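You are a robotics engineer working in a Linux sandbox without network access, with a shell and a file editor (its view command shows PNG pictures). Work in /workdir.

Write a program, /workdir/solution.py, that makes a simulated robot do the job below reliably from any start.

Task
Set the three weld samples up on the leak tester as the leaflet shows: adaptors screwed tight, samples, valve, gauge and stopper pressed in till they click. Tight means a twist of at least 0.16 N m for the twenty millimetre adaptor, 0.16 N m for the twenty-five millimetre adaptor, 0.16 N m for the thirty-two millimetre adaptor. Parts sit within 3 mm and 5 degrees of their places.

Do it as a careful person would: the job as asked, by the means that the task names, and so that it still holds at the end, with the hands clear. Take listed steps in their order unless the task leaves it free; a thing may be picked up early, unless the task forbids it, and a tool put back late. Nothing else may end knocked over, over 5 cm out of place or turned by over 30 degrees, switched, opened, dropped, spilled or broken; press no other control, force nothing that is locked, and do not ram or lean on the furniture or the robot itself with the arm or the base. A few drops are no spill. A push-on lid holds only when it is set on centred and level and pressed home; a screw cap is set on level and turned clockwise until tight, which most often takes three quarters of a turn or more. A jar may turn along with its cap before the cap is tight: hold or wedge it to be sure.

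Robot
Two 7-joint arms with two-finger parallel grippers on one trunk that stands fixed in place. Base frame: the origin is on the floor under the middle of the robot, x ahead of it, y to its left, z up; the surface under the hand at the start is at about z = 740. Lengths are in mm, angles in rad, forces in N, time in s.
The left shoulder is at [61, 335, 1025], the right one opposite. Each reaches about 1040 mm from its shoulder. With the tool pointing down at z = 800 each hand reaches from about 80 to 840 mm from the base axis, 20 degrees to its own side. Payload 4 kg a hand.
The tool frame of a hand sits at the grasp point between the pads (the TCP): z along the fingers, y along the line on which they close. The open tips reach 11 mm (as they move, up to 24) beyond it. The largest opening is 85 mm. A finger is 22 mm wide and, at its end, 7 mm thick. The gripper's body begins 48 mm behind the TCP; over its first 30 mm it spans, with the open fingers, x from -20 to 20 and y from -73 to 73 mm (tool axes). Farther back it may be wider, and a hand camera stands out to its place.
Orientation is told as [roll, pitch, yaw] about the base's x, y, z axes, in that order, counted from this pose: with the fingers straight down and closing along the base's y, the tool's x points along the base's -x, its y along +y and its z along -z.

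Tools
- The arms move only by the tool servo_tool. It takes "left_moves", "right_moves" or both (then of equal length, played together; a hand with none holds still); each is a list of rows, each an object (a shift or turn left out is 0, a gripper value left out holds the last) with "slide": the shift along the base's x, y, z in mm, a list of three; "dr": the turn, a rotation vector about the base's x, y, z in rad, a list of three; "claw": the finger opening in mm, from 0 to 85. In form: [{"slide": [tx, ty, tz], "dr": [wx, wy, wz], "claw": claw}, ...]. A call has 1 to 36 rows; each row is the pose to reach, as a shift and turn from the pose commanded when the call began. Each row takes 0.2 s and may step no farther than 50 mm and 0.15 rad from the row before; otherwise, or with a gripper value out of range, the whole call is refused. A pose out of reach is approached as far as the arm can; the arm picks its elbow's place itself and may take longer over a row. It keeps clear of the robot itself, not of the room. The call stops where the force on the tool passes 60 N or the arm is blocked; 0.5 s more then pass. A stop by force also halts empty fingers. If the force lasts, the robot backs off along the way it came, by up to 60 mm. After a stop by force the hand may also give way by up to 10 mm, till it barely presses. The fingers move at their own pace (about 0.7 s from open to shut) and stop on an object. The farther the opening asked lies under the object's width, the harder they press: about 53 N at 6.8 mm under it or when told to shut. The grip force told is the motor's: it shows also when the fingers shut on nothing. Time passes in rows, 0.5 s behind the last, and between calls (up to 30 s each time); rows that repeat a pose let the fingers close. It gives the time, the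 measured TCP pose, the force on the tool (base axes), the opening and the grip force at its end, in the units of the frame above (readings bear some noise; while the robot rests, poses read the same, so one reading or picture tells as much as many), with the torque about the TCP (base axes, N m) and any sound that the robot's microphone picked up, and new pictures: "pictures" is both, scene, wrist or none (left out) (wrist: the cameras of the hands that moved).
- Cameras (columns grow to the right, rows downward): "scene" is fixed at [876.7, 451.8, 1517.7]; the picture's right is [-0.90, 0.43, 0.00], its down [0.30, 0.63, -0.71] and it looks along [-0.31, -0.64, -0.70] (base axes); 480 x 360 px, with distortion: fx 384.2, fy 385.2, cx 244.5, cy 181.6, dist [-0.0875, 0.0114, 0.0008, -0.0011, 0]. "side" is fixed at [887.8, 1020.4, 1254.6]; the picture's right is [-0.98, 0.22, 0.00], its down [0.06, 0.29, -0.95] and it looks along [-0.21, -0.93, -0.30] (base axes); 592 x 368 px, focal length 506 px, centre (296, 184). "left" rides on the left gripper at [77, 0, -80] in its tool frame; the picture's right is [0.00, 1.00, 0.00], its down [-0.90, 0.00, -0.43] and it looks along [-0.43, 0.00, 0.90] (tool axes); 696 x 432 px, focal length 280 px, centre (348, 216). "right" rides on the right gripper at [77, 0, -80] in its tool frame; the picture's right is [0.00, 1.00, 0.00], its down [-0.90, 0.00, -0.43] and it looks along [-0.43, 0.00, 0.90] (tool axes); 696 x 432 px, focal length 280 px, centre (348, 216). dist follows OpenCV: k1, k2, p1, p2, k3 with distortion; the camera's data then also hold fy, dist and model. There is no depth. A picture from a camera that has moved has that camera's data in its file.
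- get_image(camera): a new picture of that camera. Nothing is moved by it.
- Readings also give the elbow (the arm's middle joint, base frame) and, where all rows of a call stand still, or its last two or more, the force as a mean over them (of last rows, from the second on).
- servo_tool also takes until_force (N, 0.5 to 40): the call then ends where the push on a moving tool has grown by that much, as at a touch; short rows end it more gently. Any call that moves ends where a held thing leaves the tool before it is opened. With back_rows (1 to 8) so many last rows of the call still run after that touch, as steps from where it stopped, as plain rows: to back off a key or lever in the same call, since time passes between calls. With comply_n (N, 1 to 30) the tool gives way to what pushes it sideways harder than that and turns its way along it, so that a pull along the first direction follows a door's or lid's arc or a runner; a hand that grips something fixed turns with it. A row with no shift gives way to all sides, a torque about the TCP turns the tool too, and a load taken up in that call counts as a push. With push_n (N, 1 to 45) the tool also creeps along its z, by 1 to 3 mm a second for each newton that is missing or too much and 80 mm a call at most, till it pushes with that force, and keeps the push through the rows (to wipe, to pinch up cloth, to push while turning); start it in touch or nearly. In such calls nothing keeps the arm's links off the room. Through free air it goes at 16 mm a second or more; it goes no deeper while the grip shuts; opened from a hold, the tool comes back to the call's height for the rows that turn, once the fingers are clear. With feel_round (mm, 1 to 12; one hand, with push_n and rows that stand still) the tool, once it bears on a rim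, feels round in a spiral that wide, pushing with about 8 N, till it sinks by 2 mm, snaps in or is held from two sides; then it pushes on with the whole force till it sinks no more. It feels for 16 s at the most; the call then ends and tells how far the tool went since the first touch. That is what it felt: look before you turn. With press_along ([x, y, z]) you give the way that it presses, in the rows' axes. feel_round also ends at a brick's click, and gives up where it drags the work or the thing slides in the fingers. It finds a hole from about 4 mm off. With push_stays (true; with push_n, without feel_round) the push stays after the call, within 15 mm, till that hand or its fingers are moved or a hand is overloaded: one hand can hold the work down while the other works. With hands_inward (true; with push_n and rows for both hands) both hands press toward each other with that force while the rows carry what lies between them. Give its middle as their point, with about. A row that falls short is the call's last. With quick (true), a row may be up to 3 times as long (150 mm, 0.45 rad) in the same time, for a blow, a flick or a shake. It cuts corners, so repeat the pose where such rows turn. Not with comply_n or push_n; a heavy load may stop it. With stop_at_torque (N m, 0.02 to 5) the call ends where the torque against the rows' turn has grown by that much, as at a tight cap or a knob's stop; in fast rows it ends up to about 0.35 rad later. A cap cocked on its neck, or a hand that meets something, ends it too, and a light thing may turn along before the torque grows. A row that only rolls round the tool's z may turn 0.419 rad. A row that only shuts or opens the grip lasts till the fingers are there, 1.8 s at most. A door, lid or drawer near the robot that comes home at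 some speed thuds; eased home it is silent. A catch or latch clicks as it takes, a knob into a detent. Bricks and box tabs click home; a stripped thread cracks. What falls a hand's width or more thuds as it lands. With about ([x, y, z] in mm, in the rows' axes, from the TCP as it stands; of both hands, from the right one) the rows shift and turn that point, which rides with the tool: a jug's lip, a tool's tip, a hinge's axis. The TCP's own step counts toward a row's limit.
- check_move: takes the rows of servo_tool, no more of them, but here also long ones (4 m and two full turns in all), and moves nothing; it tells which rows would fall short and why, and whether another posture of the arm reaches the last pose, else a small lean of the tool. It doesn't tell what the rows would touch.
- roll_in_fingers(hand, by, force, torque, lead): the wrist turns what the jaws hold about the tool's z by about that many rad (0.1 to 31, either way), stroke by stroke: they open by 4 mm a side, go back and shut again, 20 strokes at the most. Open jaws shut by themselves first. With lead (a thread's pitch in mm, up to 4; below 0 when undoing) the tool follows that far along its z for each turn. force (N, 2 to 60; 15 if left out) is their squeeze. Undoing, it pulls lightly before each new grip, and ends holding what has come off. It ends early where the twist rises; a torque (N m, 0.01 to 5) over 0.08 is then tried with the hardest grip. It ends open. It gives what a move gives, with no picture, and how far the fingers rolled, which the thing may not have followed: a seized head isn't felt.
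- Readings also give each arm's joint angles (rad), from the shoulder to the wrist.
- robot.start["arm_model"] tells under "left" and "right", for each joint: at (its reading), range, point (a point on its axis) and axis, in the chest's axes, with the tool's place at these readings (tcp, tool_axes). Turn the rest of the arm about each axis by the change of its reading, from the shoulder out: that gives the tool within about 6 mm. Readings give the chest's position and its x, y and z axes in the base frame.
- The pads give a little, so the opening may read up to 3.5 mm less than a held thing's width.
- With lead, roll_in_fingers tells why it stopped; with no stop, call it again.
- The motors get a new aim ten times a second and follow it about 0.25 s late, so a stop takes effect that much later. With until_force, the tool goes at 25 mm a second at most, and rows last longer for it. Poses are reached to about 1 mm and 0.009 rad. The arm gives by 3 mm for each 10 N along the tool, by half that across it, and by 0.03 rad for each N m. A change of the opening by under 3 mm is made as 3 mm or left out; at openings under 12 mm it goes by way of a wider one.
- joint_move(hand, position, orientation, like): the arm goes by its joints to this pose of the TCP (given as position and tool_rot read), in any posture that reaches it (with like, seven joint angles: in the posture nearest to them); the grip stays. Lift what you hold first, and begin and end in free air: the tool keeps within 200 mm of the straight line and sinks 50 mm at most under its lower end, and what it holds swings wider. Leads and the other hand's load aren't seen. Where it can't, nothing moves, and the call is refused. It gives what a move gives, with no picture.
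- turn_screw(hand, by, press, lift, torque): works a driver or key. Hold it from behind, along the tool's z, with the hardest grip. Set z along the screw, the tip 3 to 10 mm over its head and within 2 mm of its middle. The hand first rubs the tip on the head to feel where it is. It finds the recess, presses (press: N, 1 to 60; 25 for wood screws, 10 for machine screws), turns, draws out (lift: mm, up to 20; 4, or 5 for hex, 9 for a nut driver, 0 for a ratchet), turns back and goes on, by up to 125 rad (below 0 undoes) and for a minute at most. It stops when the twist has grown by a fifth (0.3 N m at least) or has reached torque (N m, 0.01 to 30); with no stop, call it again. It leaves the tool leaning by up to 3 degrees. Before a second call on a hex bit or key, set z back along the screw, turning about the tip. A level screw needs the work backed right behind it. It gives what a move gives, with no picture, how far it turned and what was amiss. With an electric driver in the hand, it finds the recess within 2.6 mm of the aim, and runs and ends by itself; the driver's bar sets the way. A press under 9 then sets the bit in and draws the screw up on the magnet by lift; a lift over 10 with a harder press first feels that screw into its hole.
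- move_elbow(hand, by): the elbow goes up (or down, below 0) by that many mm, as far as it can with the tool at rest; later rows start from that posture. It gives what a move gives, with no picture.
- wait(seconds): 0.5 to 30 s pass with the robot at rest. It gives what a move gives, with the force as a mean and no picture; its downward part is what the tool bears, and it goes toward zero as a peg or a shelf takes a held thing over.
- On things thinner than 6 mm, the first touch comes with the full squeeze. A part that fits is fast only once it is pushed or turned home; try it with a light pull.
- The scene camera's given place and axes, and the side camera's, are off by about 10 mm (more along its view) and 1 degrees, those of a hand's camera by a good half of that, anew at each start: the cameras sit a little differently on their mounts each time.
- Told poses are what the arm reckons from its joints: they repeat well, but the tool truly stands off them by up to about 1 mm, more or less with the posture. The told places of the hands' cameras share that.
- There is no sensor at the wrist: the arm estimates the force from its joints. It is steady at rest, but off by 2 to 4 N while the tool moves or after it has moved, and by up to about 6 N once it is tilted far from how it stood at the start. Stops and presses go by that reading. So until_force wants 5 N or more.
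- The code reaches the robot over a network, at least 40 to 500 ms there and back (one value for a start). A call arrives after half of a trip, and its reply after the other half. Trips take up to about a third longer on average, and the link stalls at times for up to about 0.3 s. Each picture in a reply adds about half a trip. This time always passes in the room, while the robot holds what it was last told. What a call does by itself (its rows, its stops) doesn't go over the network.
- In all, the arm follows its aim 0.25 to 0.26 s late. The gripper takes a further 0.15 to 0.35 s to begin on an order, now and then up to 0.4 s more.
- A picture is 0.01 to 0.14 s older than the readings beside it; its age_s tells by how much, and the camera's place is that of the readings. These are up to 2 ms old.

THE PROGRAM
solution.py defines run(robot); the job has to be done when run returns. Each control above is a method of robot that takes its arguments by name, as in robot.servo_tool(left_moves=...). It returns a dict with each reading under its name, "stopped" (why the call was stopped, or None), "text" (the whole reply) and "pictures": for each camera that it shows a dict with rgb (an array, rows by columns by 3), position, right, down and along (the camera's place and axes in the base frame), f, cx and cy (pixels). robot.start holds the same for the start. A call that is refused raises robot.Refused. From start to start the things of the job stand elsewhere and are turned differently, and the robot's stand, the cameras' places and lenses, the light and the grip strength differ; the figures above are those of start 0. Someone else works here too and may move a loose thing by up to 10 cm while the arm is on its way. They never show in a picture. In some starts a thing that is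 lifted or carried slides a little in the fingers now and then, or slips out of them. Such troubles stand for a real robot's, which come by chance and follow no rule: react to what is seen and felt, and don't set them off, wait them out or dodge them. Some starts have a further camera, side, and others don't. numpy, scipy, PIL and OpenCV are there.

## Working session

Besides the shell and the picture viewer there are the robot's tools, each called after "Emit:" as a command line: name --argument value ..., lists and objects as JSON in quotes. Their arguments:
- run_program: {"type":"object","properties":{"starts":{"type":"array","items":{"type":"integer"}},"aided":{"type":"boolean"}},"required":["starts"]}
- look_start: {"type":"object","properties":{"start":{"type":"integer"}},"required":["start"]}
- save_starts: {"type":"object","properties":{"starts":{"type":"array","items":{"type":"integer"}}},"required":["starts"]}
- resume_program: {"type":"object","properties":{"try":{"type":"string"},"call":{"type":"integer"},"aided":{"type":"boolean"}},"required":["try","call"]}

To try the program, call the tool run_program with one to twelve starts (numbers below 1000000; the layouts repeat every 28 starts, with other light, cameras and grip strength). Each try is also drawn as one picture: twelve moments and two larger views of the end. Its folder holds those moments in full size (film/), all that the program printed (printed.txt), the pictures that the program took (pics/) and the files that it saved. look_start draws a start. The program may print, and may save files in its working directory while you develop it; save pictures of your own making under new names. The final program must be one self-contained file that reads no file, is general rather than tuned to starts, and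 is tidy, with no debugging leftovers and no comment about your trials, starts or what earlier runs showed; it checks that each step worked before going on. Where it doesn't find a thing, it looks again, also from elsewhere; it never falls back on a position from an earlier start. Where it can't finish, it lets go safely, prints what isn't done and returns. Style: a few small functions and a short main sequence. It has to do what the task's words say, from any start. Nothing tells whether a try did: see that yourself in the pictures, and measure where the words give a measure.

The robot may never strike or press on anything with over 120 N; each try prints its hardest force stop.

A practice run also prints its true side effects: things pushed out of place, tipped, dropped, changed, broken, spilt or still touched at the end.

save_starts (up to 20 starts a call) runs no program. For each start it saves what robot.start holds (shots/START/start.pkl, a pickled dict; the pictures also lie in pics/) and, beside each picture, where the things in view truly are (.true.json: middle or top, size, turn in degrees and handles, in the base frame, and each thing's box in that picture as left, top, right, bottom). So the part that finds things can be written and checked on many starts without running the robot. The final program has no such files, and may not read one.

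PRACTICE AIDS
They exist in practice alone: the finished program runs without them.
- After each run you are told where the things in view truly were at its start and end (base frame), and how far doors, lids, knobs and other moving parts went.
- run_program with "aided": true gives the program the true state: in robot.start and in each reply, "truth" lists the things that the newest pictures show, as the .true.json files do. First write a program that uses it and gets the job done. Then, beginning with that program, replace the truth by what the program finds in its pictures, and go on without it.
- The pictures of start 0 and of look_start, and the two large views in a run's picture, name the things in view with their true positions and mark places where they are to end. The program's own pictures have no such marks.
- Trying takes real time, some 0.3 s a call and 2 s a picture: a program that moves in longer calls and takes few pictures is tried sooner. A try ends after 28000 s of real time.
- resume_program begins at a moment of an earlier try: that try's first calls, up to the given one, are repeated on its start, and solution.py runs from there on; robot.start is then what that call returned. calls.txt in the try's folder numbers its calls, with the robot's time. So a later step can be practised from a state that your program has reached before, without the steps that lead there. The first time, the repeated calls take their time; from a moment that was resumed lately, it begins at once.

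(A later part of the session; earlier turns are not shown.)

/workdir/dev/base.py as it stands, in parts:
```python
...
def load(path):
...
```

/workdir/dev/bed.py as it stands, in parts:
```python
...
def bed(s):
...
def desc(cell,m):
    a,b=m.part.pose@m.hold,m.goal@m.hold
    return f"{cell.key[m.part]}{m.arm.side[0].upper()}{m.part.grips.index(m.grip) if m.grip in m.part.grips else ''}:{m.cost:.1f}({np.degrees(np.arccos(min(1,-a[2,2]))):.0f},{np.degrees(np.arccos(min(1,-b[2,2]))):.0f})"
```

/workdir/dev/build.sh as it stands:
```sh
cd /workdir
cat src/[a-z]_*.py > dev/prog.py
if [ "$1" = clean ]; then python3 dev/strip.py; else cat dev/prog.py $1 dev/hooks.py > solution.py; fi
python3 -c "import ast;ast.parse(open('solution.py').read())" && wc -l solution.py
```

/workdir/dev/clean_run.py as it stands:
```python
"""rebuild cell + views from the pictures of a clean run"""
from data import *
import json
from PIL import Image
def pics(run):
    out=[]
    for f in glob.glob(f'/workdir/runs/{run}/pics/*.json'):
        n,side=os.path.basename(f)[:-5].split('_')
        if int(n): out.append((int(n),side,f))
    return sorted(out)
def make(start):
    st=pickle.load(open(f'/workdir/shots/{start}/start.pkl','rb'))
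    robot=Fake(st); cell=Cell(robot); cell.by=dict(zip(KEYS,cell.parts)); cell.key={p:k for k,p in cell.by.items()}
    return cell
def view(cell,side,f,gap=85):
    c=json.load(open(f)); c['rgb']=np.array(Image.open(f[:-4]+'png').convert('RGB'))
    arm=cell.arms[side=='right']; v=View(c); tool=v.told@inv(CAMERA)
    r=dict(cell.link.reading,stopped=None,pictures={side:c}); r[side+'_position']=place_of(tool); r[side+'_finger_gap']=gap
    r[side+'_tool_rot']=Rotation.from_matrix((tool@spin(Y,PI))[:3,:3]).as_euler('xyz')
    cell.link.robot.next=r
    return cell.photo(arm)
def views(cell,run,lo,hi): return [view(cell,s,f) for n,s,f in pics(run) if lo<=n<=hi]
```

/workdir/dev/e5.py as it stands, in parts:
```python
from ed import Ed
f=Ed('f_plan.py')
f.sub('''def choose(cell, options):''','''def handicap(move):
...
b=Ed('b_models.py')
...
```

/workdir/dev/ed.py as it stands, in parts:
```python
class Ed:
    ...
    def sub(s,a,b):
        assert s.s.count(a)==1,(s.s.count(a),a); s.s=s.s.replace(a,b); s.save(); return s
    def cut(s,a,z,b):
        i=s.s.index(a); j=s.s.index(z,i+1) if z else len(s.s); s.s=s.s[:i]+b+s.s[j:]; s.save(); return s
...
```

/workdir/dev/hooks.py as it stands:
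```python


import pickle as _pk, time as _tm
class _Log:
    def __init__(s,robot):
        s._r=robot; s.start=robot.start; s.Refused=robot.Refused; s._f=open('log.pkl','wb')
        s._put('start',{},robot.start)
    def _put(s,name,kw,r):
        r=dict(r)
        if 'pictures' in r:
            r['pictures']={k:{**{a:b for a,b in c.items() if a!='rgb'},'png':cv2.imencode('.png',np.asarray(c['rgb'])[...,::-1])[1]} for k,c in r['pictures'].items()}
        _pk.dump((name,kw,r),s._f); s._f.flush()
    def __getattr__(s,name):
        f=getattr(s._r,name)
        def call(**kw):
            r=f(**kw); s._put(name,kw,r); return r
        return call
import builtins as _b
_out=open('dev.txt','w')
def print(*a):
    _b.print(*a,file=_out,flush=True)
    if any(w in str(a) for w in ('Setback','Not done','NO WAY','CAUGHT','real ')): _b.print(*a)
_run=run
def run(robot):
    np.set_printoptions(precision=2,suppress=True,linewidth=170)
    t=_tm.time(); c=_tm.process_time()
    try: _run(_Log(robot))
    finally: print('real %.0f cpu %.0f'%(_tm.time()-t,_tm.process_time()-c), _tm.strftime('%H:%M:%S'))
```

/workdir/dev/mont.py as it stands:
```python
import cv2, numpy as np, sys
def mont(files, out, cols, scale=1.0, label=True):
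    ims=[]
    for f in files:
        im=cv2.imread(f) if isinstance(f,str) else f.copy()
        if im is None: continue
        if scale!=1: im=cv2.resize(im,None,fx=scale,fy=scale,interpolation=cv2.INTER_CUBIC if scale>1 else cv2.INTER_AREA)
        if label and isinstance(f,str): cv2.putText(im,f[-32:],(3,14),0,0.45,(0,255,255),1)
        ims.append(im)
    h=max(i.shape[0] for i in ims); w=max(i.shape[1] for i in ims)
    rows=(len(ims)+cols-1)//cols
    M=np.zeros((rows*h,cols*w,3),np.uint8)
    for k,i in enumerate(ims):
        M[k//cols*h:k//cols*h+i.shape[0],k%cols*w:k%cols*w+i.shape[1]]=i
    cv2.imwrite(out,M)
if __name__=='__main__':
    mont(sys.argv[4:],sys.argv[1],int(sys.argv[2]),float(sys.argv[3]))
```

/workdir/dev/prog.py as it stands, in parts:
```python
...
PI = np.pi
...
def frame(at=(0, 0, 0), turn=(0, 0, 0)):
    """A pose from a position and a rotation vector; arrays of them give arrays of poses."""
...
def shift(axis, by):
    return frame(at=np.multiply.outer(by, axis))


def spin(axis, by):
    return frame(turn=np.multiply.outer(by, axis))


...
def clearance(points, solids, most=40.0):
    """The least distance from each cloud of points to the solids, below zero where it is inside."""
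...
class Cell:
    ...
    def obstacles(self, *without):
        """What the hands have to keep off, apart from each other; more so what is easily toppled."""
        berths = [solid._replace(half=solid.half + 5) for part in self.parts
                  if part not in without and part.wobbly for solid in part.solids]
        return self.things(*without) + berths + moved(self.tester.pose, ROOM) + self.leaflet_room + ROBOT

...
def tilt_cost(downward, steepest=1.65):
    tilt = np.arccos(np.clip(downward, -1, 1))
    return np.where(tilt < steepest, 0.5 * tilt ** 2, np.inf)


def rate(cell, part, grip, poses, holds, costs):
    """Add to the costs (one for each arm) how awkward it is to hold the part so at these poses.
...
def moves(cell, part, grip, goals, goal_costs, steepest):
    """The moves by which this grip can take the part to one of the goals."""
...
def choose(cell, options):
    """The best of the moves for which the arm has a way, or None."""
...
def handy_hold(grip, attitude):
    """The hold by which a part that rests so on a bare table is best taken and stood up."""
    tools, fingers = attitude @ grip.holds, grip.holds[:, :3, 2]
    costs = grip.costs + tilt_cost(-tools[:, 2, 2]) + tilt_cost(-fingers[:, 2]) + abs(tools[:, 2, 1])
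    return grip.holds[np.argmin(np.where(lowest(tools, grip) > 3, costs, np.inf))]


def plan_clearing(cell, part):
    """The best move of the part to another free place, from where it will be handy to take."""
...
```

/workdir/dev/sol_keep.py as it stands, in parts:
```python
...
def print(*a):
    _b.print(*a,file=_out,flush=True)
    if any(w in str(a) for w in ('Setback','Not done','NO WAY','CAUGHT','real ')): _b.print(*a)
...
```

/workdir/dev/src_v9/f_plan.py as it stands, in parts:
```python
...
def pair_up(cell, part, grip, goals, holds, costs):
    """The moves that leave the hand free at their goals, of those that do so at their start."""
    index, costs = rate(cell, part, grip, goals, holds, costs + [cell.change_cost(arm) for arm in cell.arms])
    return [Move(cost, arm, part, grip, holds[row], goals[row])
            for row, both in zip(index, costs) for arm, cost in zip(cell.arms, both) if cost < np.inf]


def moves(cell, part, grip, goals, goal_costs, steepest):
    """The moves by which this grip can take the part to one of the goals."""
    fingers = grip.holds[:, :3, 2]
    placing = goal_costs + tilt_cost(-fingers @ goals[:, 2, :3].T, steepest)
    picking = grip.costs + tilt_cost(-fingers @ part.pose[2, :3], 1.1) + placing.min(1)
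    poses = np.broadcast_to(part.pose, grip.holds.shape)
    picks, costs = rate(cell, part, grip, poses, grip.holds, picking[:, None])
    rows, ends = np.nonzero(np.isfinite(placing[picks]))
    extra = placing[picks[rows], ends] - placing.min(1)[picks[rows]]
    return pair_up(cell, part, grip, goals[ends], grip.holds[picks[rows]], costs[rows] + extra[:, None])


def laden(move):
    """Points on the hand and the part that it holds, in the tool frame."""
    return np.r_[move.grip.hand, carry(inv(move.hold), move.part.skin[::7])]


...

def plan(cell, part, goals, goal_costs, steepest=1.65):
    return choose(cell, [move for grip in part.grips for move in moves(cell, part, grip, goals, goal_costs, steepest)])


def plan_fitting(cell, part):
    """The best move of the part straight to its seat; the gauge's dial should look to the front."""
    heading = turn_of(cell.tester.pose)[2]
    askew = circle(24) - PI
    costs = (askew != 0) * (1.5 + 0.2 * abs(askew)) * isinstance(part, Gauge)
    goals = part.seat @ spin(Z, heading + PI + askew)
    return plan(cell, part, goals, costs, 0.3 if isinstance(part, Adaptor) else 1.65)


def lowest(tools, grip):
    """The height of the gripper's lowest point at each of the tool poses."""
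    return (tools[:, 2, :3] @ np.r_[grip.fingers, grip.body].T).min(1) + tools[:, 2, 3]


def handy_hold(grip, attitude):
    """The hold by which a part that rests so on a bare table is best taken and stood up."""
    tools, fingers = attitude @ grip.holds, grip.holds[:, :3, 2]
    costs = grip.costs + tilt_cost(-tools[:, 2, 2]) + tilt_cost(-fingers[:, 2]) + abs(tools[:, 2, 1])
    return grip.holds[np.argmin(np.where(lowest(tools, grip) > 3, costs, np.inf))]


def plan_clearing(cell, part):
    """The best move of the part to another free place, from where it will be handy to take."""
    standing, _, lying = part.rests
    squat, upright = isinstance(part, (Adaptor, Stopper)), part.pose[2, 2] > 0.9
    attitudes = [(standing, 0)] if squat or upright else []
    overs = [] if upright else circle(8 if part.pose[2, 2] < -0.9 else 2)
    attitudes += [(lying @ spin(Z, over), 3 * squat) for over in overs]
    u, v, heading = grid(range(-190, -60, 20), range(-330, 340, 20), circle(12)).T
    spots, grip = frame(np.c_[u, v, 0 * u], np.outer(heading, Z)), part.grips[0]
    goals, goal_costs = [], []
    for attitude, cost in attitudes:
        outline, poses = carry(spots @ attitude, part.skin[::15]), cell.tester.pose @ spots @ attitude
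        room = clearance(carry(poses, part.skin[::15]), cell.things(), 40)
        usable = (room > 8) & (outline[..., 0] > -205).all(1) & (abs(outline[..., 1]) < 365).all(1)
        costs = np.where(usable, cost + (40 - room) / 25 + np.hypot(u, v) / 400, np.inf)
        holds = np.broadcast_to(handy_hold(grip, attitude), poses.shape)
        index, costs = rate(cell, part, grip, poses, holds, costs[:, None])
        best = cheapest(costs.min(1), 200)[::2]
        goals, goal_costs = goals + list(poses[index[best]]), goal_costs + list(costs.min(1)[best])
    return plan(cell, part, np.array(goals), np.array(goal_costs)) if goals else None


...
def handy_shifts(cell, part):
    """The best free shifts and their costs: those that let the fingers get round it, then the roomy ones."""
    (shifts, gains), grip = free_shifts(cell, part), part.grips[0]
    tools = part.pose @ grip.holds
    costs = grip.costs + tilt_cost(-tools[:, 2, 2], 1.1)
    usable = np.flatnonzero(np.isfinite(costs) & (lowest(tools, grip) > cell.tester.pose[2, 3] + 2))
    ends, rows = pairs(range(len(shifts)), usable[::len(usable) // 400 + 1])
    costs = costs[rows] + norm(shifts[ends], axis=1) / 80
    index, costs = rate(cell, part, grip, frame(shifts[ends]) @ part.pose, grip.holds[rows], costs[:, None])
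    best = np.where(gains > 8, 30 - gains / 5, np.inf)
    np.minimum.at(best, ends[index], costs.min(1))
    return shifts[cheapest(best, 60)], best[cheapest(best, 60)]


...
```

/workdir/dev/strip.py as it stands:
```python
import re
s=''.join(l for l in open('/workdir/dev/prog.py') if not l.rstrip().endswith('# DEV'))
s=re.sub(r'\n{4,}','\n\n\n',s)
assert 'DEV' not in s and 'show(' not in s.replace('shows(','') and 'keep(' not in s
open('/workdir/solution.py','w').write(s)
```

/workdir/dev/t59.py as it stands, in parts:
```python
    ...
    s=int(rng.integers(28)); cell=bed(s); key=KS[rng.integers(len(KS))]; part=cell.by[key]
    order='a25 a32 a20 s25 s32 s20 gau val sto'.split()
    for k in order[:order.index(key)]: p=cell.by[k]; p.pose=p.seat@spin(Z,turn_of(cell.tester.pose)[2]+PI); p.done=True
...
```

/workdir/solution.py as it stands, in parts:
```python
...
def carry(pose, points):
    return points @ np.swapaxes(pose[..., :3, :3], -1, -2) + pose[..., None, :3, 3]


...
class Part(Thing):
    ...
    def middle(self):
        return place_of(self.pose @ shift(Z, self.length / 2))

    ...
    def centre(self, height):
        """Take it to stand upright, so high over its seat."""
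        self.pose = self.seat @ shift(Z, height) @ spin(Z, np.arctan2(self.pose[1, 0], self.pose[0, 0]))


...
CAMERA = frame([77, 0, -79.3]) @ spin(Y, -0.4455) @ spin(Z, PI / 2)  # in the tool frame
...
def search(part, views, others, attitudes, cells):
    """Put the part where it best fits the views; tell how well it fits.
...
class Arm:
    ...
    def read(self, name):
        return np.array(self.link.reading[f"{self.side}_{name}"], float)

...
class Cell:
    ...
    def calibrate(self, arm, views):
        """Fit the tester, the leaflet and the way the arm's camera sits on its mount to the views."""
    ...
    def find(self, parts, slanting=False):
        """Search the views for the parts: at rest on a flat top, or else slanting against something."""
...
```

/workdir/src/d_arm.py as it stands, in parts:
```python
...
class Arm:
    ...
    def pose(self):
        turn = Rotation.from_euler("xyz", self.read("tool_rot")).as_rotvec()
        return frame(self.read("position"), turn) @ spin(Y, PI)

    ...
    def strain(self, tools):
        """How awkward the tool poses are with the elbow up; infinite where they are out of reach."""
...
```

View /workdir/dev/m.png

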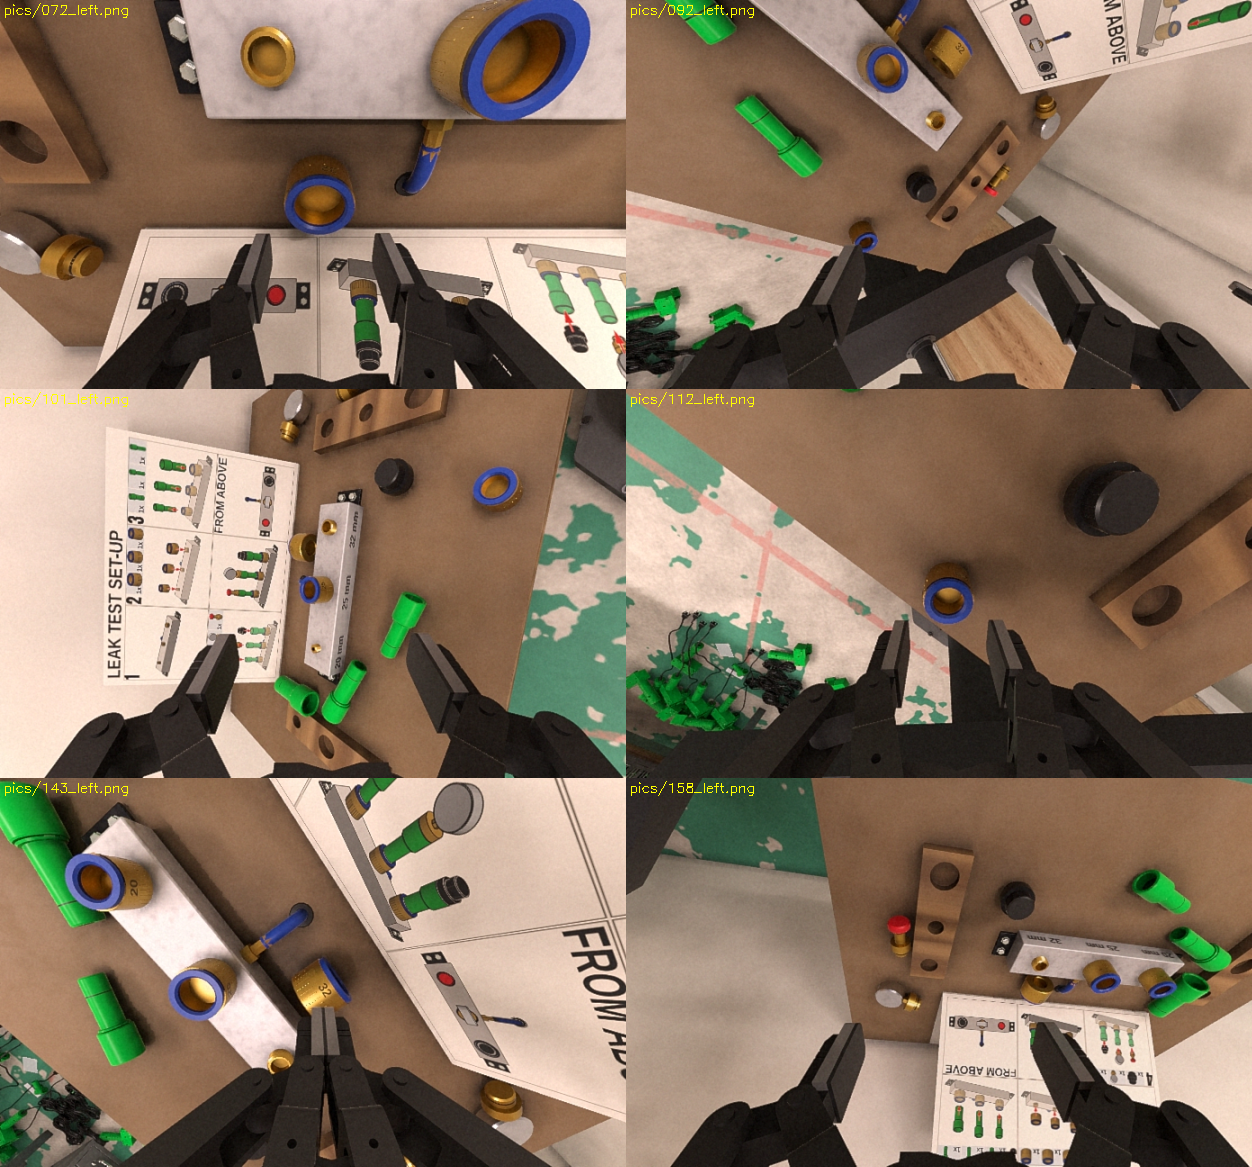

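Emit:
save_starts --starts '[3019]'

```text
shots/3019: start.pkl, pics/000_scene.true.json, pics/000_right.true.json, pics/000_left.true.json, pics/000_side.true.json
```

```bash
cd /workdir/dev; cat data.py | head -40; python3 - <<'EOF'
import json,glob,os
fs=sorted(glob.glob('/workdir/runs/035_start3019/pics/*.json'))
print([(os.path.basename(f)[:3],round(json.load(open(f))['position'][2])) for f in fs if json.load(open(f))['position'][2]<990])
EOF
```

```text
import sys,glob,pickle,time,types,os; sys.path.insert(0,'/workdir/dev')
import numpy as np, cv2
from base import load, truth, SHORT
from mont import mont
import prog as P
from prog import *
np.set_printoptions(precision=2,suppress=True,linewidth=170)
KEYS='s32 s25 s20 a32 a25 a20 val gau sto'.split()
class Fake:
    class Refused(Exception): pass
    def __init__(s,start): s.start=start; s.next=None
    def servo_tool(s,**k): return s.next
def open_cell(path,bench=None):
    """cell + all views of a logged run"""
    L=load(path+'/log.pkl'); robot=Fake(L[0][2])
    if bench is not None: old=P.guess_bench; P.guess_bench=lambda v:bench
    cell=Cell(robot)
    if bench is not None: P.guess_bench=old
    views=[]; T={}
    for k,(n,kw,r) in enumerate(L):
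        if 'truth' in r: T={**truth(r),**T}
        if k:
            for arm in cell.arms:
                if arm.side in r.get('pictures',{}):
                    robot.next=r; v=cell.photo(arm); v.k=k; v.truth=truth(r); v.tool=arm.pose; v.gap=arm.gap; views.append(v)
    cell.by=dict(zip(KEYS,cell.parts))
    return cell,views,T,L
def survey_path(s): return sorted(glob.glob(f'/workdir/runs/01[0-4]_start{s}'))[-1]
def draw(v,things,others=[],scale=1,img=None,found=0):
    im=cv2.resize(v.rgb[...,::-1].copy(),None,fx=scale,fy=scale,interpolation=cv2.INTER_CUBIC) if img is None else img
    for t in things:
        if t.pose is None: continue
        pts,n,f,m,w=find_edges(v,t,others+[s for o in things if o is not t for s in o.solids],found or 2)
        for p,q,mm in zip(v.project(carry(t.pose,pts)),f,m):
            x,y=np.round((p+.5)*scale-.5).astype(int); im[y,x]=(255,0,255)
            if scale>2: cv2.circle(im,(x,y),1,(255,0,255),-1)
            if found and mm>0.2:
                x,y=np.round((q+.5)*scale-.5).astype(int); cv2.circle(im,(x,y),1 if scale>2 else 0,(0,255,255),-1)
    return im
def crop(v,im,point,size,scale):
[('029', 913), ('072', 891), ('112', 905), ('143', 956), ('173', 955), ('199', 956), ('227', 956), ('254', 956), ('282', 956), ('309', 860), ('331', 934), ('357', 860), ('382', 932), ('411', 956), ('438', 956), ('468', 955), ('494', 956), ('520', 955), ('546', 955)]
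```

```bash
cd /workdir/dev; sh build.sh >/dev/null; cp clean_2.py ../solution.py; cat > t63.py <<'EOF'
from clean_run import *
import bed as B
P.print=lambda *a:None
run='035_start3019'; cell=make(3019); arm=cell.arms[0]; cell.arm=arm; cell.parked=cell.arms[1]
cell.views=views(cell,run,1,26); cell.calibrate(arm,cell.views); cell.find(cell.parts)
a=cell.by['a32']; p=cell.by['a25']; p.centre(0); p.done=True
nums=[n for n,s,f in pics(run)]
close=[112,143,173,199,227,254,282,309,331,357,382,411,438,468,494,520,546]; lo=73
for hi in close:
    cell.views=views(cell,run,lo,hi-1); lo=hi+1
    if hi==143: p=cell.by['a20']; p.centre(0); p.done=True; continue
    cell.calibrate(arm,cell.views)
    if hi==112: cell.find([cell.by['a20']])
    cell.find([a]); T=inv(cell.tester.pose)
    print(hi,len(cell.views),'mid',carry(T,a.middle[None])[0].round(),'axis',(T@a.pose)[:3,2],[(round(q,2),(T@r)[:3,2].round(1).tolist()) for q,r in P.search.results[:4]])
    v=views(cell,run,hi,hi)[0]; tool=T@v.told@inv(CAMERA); print('    tool',tool[:3,3].round(),'z',tool[:3,2],'y',tool[:3,1])
EOF
timeout 550 python3 t63.py
```

```text
112 6 mid [ 66. -59.  23.] axis [1.   0.01 0.  ] [(np.float64(0.38), [1.0, 0.0, 0.0]), (np.float64(0.19), [-1.0, -0.0, 0.0]), (np.float64(0.17), [-0.0, -0.0, -1.0]), (np.float64(0.16), [0.2, -1.0, 0.0])]
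    tool [-191. -126.   85.] z [ 0.  0. -1.] y [ 0.67 -0.74 -0.  ]
173 6 mid [ 69. -60.  23.] axis [1.   0.02 0.  ] [(np.float64(0.42), [1.0, 0.0, 0.0]), (np.float64(0.42), [1.0, 0.0, 0.0]), (np.float64(0.21), [-1.0, -0.0, 0.0]), (np.float64(0.18), [0.3, 0.9, 0.0])]
    tool [ 70. -54. 126.] z [ 0.08  0.12 -0.99] y [ 0.82 -0.57 -0.  ]
199 6 mid [ 70. -48.  23.] axis [1.   0.02 0.  ] [(np.float64(0.46), [1.0, 0.0, 0.0]), (np.float64(0.46), [1.0, 0.0, 0.0]), (np.float64(0.19), [-1.0, -0.0, 0.0]), (np.float64(0.19), [-1.0, -0.0, 0.0])]
    tool [ 71. -37. 127.] z [ 0.06  0.14 -0.99] y [ 0.91 -0.42  0.  ]
227 6 mid [ 69. -80.  23.] axis [ 0.98 -0.2   0.  ] [(np.float64(0.25), [1.0, -0.2, 0.0]), (np.float64(0.19), [-1.0, -0.0, 0.0]), (np.float64(0.19), [0.0, -0.0, 1.0]), (np.float64(0.16), [-0.0, 0.0, -1.0])]
    tool [ 67. -73. 126.] z [ 0.04  0.15 -0.99] y [ 0.97 -0.26 -0.  ]
254 6 mid [  73. -126.   23.] axis [1.   0.06 0.  ] [(np.float64(0.4), [1.0, 0.1, 0.0]), (np.float64(0.18), [-1.0, -0.0, 0.0]), (np.float64(0.17), [0.0, 0.0, 1.0]), (np.float64(0.17), [-0.0, 0.0, -1.0])]
    tool [  75. -132.  127.] z [ 0.06 -0.14 -0.99] y [-0.91 -0.42  0.  ]
282 6 mid [  75. -134.   23.] axis [1.   0.02 0.  ] [(np.float64(0.45), [1.0, 0.0, 0.0]), (np.float64(0.45), [1.0, 0.0, 0.0]), (np.float64(0.2), [-1.0, -0.0, 0.0]), (np.float64(0.19), [-1.0, -0.0, 0.0])]
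    tool [  75. -126.  126.] z [ 0.04  0.14 -0.99] y [ 0.97 -0.26  0.  ]
309 6 mid [ 73. -71.  16.] axis [-0.  0. -1.] [(np.float64(0.18), [-0.0, 0.0, -1.0]), (np.float64(0.17), [-0.0, 0.0, 1.0]), (np.float64(0.17), [1.0, 0.1, 0.0]), (np.float64(0.13), [0.0, 0.0, 1.0])]
    tool [ 73. -67.  90.] z [ 0.07 -0.49 -0.87] y [ 0.99  0.15 -0.  ]Traceback (most recent call last):
  File "/workdir/dev/t63.py", line 15, in <module>
    print(hi,len(cell.views),'mid',carry(T,a.middle[None])[0].round(),'axis',(T@a.pose)[:3,2],[(round(q,2),(T@r)[:3,2].round(1).tolist()) for q,r in P.search.results[:4]])
                                           ^^^^^^^^
  File "/workdir/dev/prog.py", line 275, in middle
    return place_of(self.pose @ shift(Z, self.length / 2))
                    ~~~~~~~~~~^~~~~~~~~~~~~~~~~~~~~~~~~~~
ValueError: matmul: Input operand 0 does not have enough dimensions (has 0, gufunc core with signature (n?,k),(k,m?)->(n?,m?) requires 1)
```

```bash
cd /workdir/dev; cat > t64.py <<'EOF'
from bed import *
P.print=lambda *a:None
cell=bed(3019%28); part=cell.by['a32']
for k in 'a25 a20'.split(): p=cell.by[k]; p.pose=p.seat; p.done=True
for u,v in ((66,-59),(70,-48),(73,-126)):
    part.pose=cell.tester.pose@frame([u,v,0],PI*Z)@part.rests[2]; print((inv(cell.tester.pose)@part.pose)[:3,2])
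    grip=part.grips[0]; fingers=grip.holds[:,:3,2]; picking=grip.costs+tilt_cost(-fingers@part.pose[2,:3],1.1)
    i,c=rate(cell,part,grip,np.broadcast_to(part.pose,grip.holds.shape),grip.holds,picking[:,None])
    print(len(grip.holds),np.isfinite(picking).sum(),len(i), np.unique(np.degrees(np.arccos(fingers[i]@-Z)).round()),c.min(0) if len(i) else None)
    old=P.plan
    def plan(cell,part,goals,costs,st=1.65):
        print(' goals',len(goals),np.unique(goals[:,2,2].round(),return_counts=True)); o=[m for g in part.grips for m in moves(cell,part,g,goals,costs,st)]; print(' options',len(o)); return choose(cell,o)
    P.plan=plan; m=plan_clearing(cell,part); print(m and desc(cell,m)); P.plan=old
tools=part.pose@grip.holds; ok=(-tools[:,2,2]>np.cos(0.6))&(abs(tools[:,2,1])<0.1)
tools=tools[ok]; ob=cell.obstacles(part); holds=grip.holds[ok]
f=clearance(carry(tools,grip.fingers),ob,7); b=clearance(carry(tools,grip.body),ob,25)
lifted=inv(part.pose)@shift(Z,np.array([[6],[16],[30]]))@tools; own=clearance(carry(lifted,grip.open_pads),part.shape).min(0)
st=[a.strain(tools) for a in cell.arms]
for i in range(0,len(tools),7): print(round(np.degrees(np.arccos(-holds[i,2,2]))),holds[i,:3,3].round(),'f %.1f b %.1f own %.1f st %.1f %.1f'%(f[i],b[i],own[i],st[0][i],st[1][i]))
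EOF
python3 t64.py
```

```text
[ 1. -0.  0.]
10680 2368 159 [ 60.  75.  90. 105. 120.] [0.28 0.07]
 goals 200 (array([0., 1.]), array([100, 100]))
 options 0
None
[ 1. -0.  0.]
10680 2368 63 [ 60.  75.  90. 105. 120.] [0.39 0.32]
 goals 200 (array([0., 1.]), array([100, 100]))
 options 0
None
[ 1. -0.  0.]
10680 2368 220 [ 60.  75.  90. 105. 120. 135.] [0.15 0.  ]
 goals 200 (array([0., 1.]), array([100, 100]))
 options 0
None
60 [18.  0. 13.] f 7.0 b -11.2 own 4.0 st inf 0.0
75 [7. 0. 5.] f 6.6 b -6.2 own 4.0 st inf 0.0
120 [14.  0. -5.] f 7.0 b 12.9 own 4.0 st inf 0.0
75 [20.  0. 14.] f 7.0 b -8.0 own 4.2 st inf 0.0
105 [16.  0.  5.] f 7.0 b 24.6 own 4.0 st 0.0 0.0
60 [18.  0. 25.] f 7.0 b -8.9 own 4.0 st inf 0.0
75 [ 7.  0. 17.] f 6.6 b -11.6 own 4.0 st inf 0.0
105 [ 7.  0. 13.] f 6.6 b 22.7 own 4.0 st 0.0 0.0
60 [ 7.  0. 25.] f 5.4 b -12.4 own 4.0 st inf 0.0
105 [20.  0. 16.] f 7.0 b 25.0 own 4.2 st 0.0 0.0
120 [ 7.  0. 17.] f 5.4 b 16.1 own 4.0 st inf 0.0
90 [17.  0. 27.] f 7.0 b 8.9 own 4.1 st 0.4 0.0
120 [18.  0. 17.] f 7.0 b 22.4 own 4.0 st inf 0.0
60 [ 7. -0.  7.] f 5.4 b 10.2 own 4.0 st inf 0.0
90 [ 8. -0.  3.] f 7.0 b 21.0 own 4.0 st 0.0 0.0
60 [18. -0. 19.] f 7.0 b 5.0 own 4.0 st inf 0.0
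75 [ 7. -0. 11.] f 6.6 b 25.0 own 4.0 st inf 0.0
120 [18. -0. -1.] f 7.0 b 16.4 own 4.0 st inf 0.0
60 [ 7. -0. 19.] f 5.4 b -0.2 own 4.0 st inf 0.0
90 [ 8. -0. 15.] f 7.0 b 25.0 own 4.0 st 0.2 0.0
120 [11. -0.  9.] f 7.0 b 14.4 own 4.0 st inf 0.0
75 [ 7. -0. 23.] f 6.6 b 20.5 own 4.0 st inf 0.0
105 [ 7. -0. 19.] f 6.6 b 24.7 own 4.0 st 0.0 0.0
60 [ 7. -0. 31.] f 5.4 b -10.6 own 4.0 st inf 0.0
105 [20. -0. 22.] f 7.0 b 25.0 own 4.2 st 0.0 0.0
120 [ 7. -0. 23.] f 5.4 b 19.5 own 4.0 st inf 0.0
```

```bash
cd /workdir/dev; python3 - <<'EOF'
from ed import Ed
e=Ed('f_plan.py')
e.cut('def moves(','def laden(','''def moves(cell, part, goals, goal_costs, steepest=1.65):
    """The moves by which the part can be taken to one of the goals."""
    for grip in part.grips if len(goals) else ():
        fingers = grip.holds[:, :3, 2]
        placing = goal_costs + tilt_cost(-fingers @ goals[:, 2, :3].T, steepest)
        picking = grip.costs + tilt_cost(-fingers @ part.pose[2, :3], 1.1) + placing.min(1)
        poses = np.broadcast_to(part.pose, grip.holds.shape)
        picks, costs = rate(cell, part, grip, poses, grip.holds, picking[:, None])
        rows, ends = np.nonzero(np.isfinite(placing[picks]))
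        extra = placing[picks[rows], ends] - placing.min(1)[picks[rows]]
        yield from pair_up(cell, part, grip, goals[ends], grip.holds[picks[rows]], costs[rows] + extra[:, None])


''')
e.cut('def plan(cell, part, goals','def plan_fitting(','')
e.sub('    return plan(cell, part, goals, costs, 0.3 if isinstance(part, Adaptor) else 1.65)','    return choose(cell, moves(cell, part, goals, costs, 0.3 if isinstance(part, Adaptor) else 1.65))')
e.sub('    goals, goal_costs = [], []\n','    options = []\n')
e.sub('''        goals, goal_costs = goals + list(poses[index[best]]), goal_costs + list(costs.min(1)[best])
    return plan(cell, part, np.array(goals), np.array(goal_costs)) if goals else None''','''        options += moves(cell, part, poses[index[best]], costs.min(1)[best])
    return choose(cell, options)''')
EOF
sh build.sh; cp clean_2.py ../solution.py; sh all.sh t18.py > t18_b.txt; grep -c STUCK t18_b.txt; python3 - <<'EOF'
import re
a=open('/workdir/dev/t18_new.txt').read().strip().split('\n'); b=open('/workdir/dev/t18_b.txt').read().strip().split('\n')
for x,y in zip(a,b):
    xs,ys=x.split()[:-1],y.split()[:-1]
    if xs!=ys: print(xs[0],[w for w in xs if w not in ys],'->',[w for w in ys if w not in xs],y.split()[-1])
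EOF
T=300 KS=a25,a32,a20,sto sh all.sh t59.py > f_ad.txt; awk '{print $1,$2,$3}' f_ad.txt | grep -E '^(OK|STUCK|CRASH)' | sort | uniq -c; grep -E "STUCK|CRASH" f_ad.txt | cut -c1-110 | head -30
```

```text
1591 solution.py
0
9 ['stoL0:1.8(40,40)'] -> ['stoL1:2.2(16,16)'] 5s
15 ['stoL0:1.1(0,0)'] -> ['stoL1:1.1(16,16)'] 9s
21 ['stoL0:1.5(30,30)'] -> ['stoL1:1.8(16,16)'] 5s
22 ['stoR0:1.1(8,8)'] -> ['stoR1:1.1(16,16)'] 10s
27 ['stoL0:1.3(8,8)'] -> ['stoL1:1.4(0,0)'] 6s
     18 OK a20 z-1
      9 OK a20 z0
     16 OK a20 z1
     18 OK a25 z-1
     10 OK a25 z0
     11 OK a25 z1
     14 OK a32 z-1
     16 OK a32 z0
     12 OK a32 z1
     16 OK sto z-1
     18 OK sto z0
     18 OK sto z1
      1 STUCK a25 z-1
      6 STUCK a25 z0
      1 STUCK a32 z0
      1 STUCK sto z-1
      1 STUCK sto z0
STUCK a25 z-1 1 u 70 v -113 h 27  DRAG[ 7 -7] DRAG[4 9] DRAG[ 7 -7] DRAG[-4  9] DRAG[ 0 10] DRAG[ 0 10] DRAG[7
STUCK a25 z0 1 u 69 v 170 h 239  DRAG[ 3 10] DRAG[ 3 10] DRAG[ -3 -10] DRAG[ 3 10] DRAG[ -3 -10] DRAG[ 3 10] D
STUCK a25 z0 12 u -43 v 166 h 271  DRAG[  0 -20] DRAG[ 0 10] DRAG[  0 -10] DRAG[ 0 10] DRAG[  0 -10] DRAG[ 0 1
STUCK a25 z0 19 u 88 v 129 h 173  DRAG[-10  -1] DRAG[  6 -13] DRAG[-10  -1] DRAG[10  1] DRAG[-10  -1] DRAG[10 
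STUCK a25 z0 23 u 75 v 103 h 249  DRAG[ 12 -40] DRAG[ 10 -12] DRAG[  3 -11] DRAG[-4 -9] DRAG[4 9] DRAG[-4 -9] 
STUCK a25 z0 3 u -114 v 186 h 232  DRAG[-8 -6] DRAG[-13  -1] DRAG[8 6] DRAG[-8 -6] DRAG[8 6] DRAG[-8 -6] DRAG[
STUCK a25 z0 8 u 71 v 34 h 172  DRAG[19 34] DRAG[10  9] DRAG[-10  -1] DRAG[10  1] DRAG[-10  -1] DRAG[10  1] DR
STUCK a32 z0 1 u -72 v 120 h 231  DRAG[-12 -10] DRAG[-13  -1] DRAG[ 2 11] DRAG[-8 -6] DRAG[8 6] DRAG[-8 -6] DR
STUCK sto z-1 8 u 73 v -36 h 198  DRAG[  0 -10] DRAG[-4 -9] DRAG[-10   0] DRAG[11 11] DRAG[ 0 10] | DRAG[ 7 -7
STUCK sto z0 23 u 50 v 138 h 116  DRAG[-13  38] DRAG[-5 14] DRAG[-10   6] DRAG[15 -1] DRAG[-15   1] DRAG[15 -1
```

```bash
cd /workdir/dev; cat > t65.py <<'EOF'
from bed import *
P.print=lambda *a:None
order='a25 a32 a20 s25 s32 s20 gau val sto'.split()
for key,s,u,v,h,r in (('a25',3,-114,186,232,2),('a32',1,-72,120,231,2),('a25',12,-43,166,271,2),('a25',19,88,129,173,2),('a25',1,69,170,239,2),('a25',1,70,-113,27,1),('a25',8,71,60,172,2)):
    cell=bed(s); part=cell.by[key]
    for k in order[:order.index(key)]: p=cell.by[k]; p.pose=p.seat; p.done=True
    part.pose=cell.tester.pose@frame([u,v,0],np.radians(h)*Z)@part.rests[r]
    grip=part.grips[0]; fingers=grip.holds[:,:3,2]; picking=grip.costs+tilt_cost(-fingers@part.pose[2,:3],1.1)
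    i,c=rate(cell,part,grip,np.broadcast_to(part.pose,grip.holds.shape),grip.holds,picking[:,None])
    print(key,s,'picks',len(i), np.unique(np.degrees(np.arccos(fingers[i]@-Z)).round()),np.isfinite(c).sum(0),c.min(0) if len(i) else None)
    old=P.moves
    def moves(cell,part,goals,costs,st=1.65):
        o=list(old(cell,part,goals,costs,st)); print('   goals',len(goals),'options',len(o)); return o
    P.moves=moves; m=plan_clearing(cell,part); print('  ',m and desc(cell,m)); P.moves=old
EOF
python3 t65.py
```

```text
a25 3 picks 162 [ 75.  90. 105. 120. 135.] [142  20] [0.27 1.52]
   goals 100 options 0
   goals 0 options 0
   goals 100 options 0
   None
a32 1 picks 196 [ 75.  90. 105. 120. 135.] [188 160] [0.37 0.37]
   goals 100 options 0
   goals 0 options 0
   goals 100 options 0
   None
a25 12 picks 130 [ 75.  90. 105. 120. 135.] [124  78] [0.71 0.73]
   goals 100 options 0
   goals 0 options 0
   goals 100 options 0
   None
a25 19 picks 155 [ 75.  90. 105. 120. 135.] [155   0] [0.12  inf]
   goals 100 options 0
   goals 0 options 0
   goals 100 options 0
   None
a25 1 picks 125 [105. 120. 135.] [79 94] [1.07 0.5 ]
   goals 100 options 0
   goals 0 options 0
   goals 100 options 0
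   None
a25 1 picks 538 [135. 150. 180.  nan] [133 529] [0.66 0.05]
   goals 100 options 0
   goals 0 options 0
   goals 100 options 0
   goals 0 options 0
   goals 100 options 0
   goals 100 options 0
   goals 0 options 0
   goals 0 options 0
   goals 0 options 0
   None
a25 8 picks 106 [ 75.  90. 105. 120.] [94 38] [0.54 0.46]
   goals 100 options 0
   goals 0 options 0
   goals 100 options 0
   None/workdir/dev/t65.py:10: RuntimeWarning: invalid value encountered in arccos
  print(key,s,'picks',len(i), np.unique(np.degrees(np.arccos(fingers[i]@-Z)).round()),np.isfinite(c).sum(0),c.min(0) if len(i) else None)
```

```bash
cd /workdir/dev; cat > t66.py <<'EOF'
from bed import *
cell=bed(3)
for key,part in cell.by.items():
    grip=part.grips[0]
    for name,att in (('st',part.rests[0]),('l0',part.rests[2]),('lpi',part.rests[2]@spin(Z,PI))):
        h=handy_hold(grip,att); t=att@h
        lifted=inv(att)@shift(Z,np.array([6,16,30]))@t
        print(key,name,'tilt %.0f'%np.degrees(np.arccos(min(1,-t[2,2]))),'xz %.1f'%t[2,0],'fing %.1f body %.1f own %.1f'%(carry(t,grip.fingers)[:,2].min(),carry(t,grip.body)[:,2].min(),clearance(carry(lifted,grip.open_pads),part.shape).min()))
EOF
python3 t66.py
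```

```text
s32 st tilt 0 xz -0.0 fing 51.0 body 95.0 own 4.3
s32 l0 tilt 45 xz -0.7 fing 3.5 body 14.9 own 4.0
s32 lpi tilt 45 xz 0.7 fing 3.5 body 32.3 own 4.0
s25 st tilt 0 xz -0.0 fing 58.0 body 102.0 own 4.3
s25 l0 tilt 46 xz -0.7 fing 3.4 body 14.2 own 4.1
s25 lpi tilt 46 xz 0.7 fing 3.4 body 31.9 own 4.1
s20 st tilt 0 xz -0.0 fing 47.0 body 91.0 own 4.4
s20 l0 tilt 25 xz -0.4 fing 3.5 body 42.0 own 4.0
s20 lpi tilt 25 xz 0.4 fing 3.5 body 42.0 own 4.0
a32 st tilt 0 xz -0.0 fing 7.0 body 51.0 own 4.2
a32 l0 tilt 50 xz -0.8 fing 5.6 body 5.6 own 4.0
a32 lpi tilt 50 xz 0.8 fing 5.6 body 31.6 own 4.0
a25 st tilt 0 xz -0.0 fing 7.0 body 51.0 own 4.3
a25 l0 tilt 50 xz -0.8 fing 5.3 body 6.0 own 4.1
a25 lpi tilt 50 xz 0.8 fing 5.3 body 31.3 own 4.1
a20 st tilt 0 xz -0.0 fing 7.0 body 51.0 own 4.3
a20 l0 tilt 40 xz -0.6 fing 3.0 body 27.8 own 4.1
a20 lpi tilt 40 xz -0.6 fing 3.0 body 27.8 own 4.1
val st tilt 40 xz 0.6 fing 7.0 body 38.8 own 3.5
val l0 tilt 39 xz -0.6 fing 3.7 body 31.2 own 4.0
val lpi tilt 39 xz -0.6 fing 3.7 body 31.2 own 4.0
gau st tilt 0 xz -0.0 fing 39.0 body 83.0 own 4.0
gau l0 tilt 36 xz -0.6 fing 3.6 body 35.8 own 4.0
gau lpi tilt 36 xz 0.6 fing 3.6 body 37.4 own 4.0
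sto st tilt 0 xz -0.0 fing 7.0 body 51.0 own 4.3
sto l0 tilt 50 xz -0.8 fing 3.1 body 3.6 own 4.0
sto lpi tilt 50 xz 0.8 fing 3.1 body 29.1 own 4.0
```

```bash
cd /workdir/dev; python3 - <<'EOF'
from ed import Ed
e=Ed('f_plan.py')
e.cut('def lowest(','def handy_hold(','''def lowest(tools, points):
    """The height of the lowest of the tool's points at each of the tool poses."""
    return (tools[:, 2, :3] @ points.T).min(1) + tools[:, 2, 3]


''')
e.sub('''    return grip.holds[np.argmin(np.where(lowest(tools, grip) > 3, costs, np.inf))]''','''    free = (lowest(tools, grip.fingers) > 3) & (lowest(tools, grip.body) > 10)
    return grip.holds[np.argmin(np.where(free, costs, np.inf))]''')
e.sub('''    usable = np.flatnonzero(np.isfinite(costs) & (lowest(tools, grip) > cell.tester.pose[2, 3] + 2))''','''    heights = lowest(tools, np.r_[grip.fingers, grip.body]) - cell.tester.pose[2, 3]
    usable = np.flatnonzero(np.isfinite(costs) & (heights > 2))''')
EOF
sh build.sh; cp clean_2.py ../solution.py; sh all.sh t18.py > t18_c.txt; grep -c STUCK t18_c.txt; python3 - <<'EOF'
a=open('/workdir/dev/t18_b.txt').read().strip().split('\n'); b=open('/workdir/dev/t18_c.txt').read().strip().split('\n')
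for x,y in zip(a,b):
    xs,ys=x.split()[:-1],y.split()[:-1]
    if xs!=ys: print(xs[0],[w for w in xs if w not in ys],'->',[w for w in ys if w not in xs],y.split()[-1])
EOF
T=330 KS=a25,a32,a20,sto,gau,val sh all.sh t59.py > f_ad.txt; awk '{print $1,$2,$3}' f_ad.txt | grep -E '^(OK|STUCK|CRASH)' | sort | uniq -c | awk '{printf "%s %s %s %s; ",$1,$2,$3,$4}'; echo; grep -E "STUCK|CRASH" f_ad.txt | cut -c1-110 | head -20
```

```text
1593 solution.py
0
17 OK a20 z-1; 19 OK a20 z0; 13 OK a20 z1; 7 OK a25 z-1; 22 OK a25 z0; 16 OK a25 z1; 13 OK a32 z-1; 20 OK a32 z0; 14 OK a32 z1; 63 OK gau z-0; 21 OK sto z-1; 15 OK sto z0; 20 OK sto z1; 45 OK val z0; 2 STUCK gau z-0; 1 STUCK sto z0; 2 STUCK val z0; 
STUCK gau z-0 22 u 85 v 41 h 284  DRAG[ 0 40] 1s
STUCK gau z-0 5 u 38 v 169 h 275  0s
STUCK sto z0 0 u 63 v 166 h 241  DRAG[9 6] DRAG[ 3 10] DRAG[  4 -12] DRAG[ 3 10] DRAG[ -3 -10] DRAG[ 3 10] DRA
STUCK val z0 10 u -47 v 76 h 79  1s
STUCK val z0 7 u 80 v 48 h 70  DRAG[-4 -9] DRAG[-3 11] DRAG[  3 -11] DRAG[-3 11] DRAG[  3 -11] DRAG[-3 11] DRA
```

```bash
cd /workdir/dev; cp -r ../src src_v10; sh build.sh; cat tq.py
```

```text
1593 solution.py
from data import *
L=load('/workdir/runs/'+sys.argv[1]+'/log.pkl'); lo,hi=(float(x) for x in sys.argv[2:4]); key=sys.argv[4]
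for k,(n,kw,r) in enumerate(L):
    h='left' if 'left_moves' in kw or kw.get('hand')=='left' else 'right'
    t=truth(r).get(key,{})
    if lo<=r['t']<=hi: print(k,r['t'],len(kw.get(h+'_moves',[])),[a[:6] for a in kw if 'moves' not in a],np.array(r[h+'_position']),'j7 %.2f'%r[h+'_joint angles'][6],np.array(r[h+'_force']),np.array(r[h+'_torque']),r[h+'_finger_gap'],(r['stopped'] or '')[11:17],r.get('heard',''),np.array(t.get('centre',[])),t.get('yaw',''),t.get('tilt',''))
```

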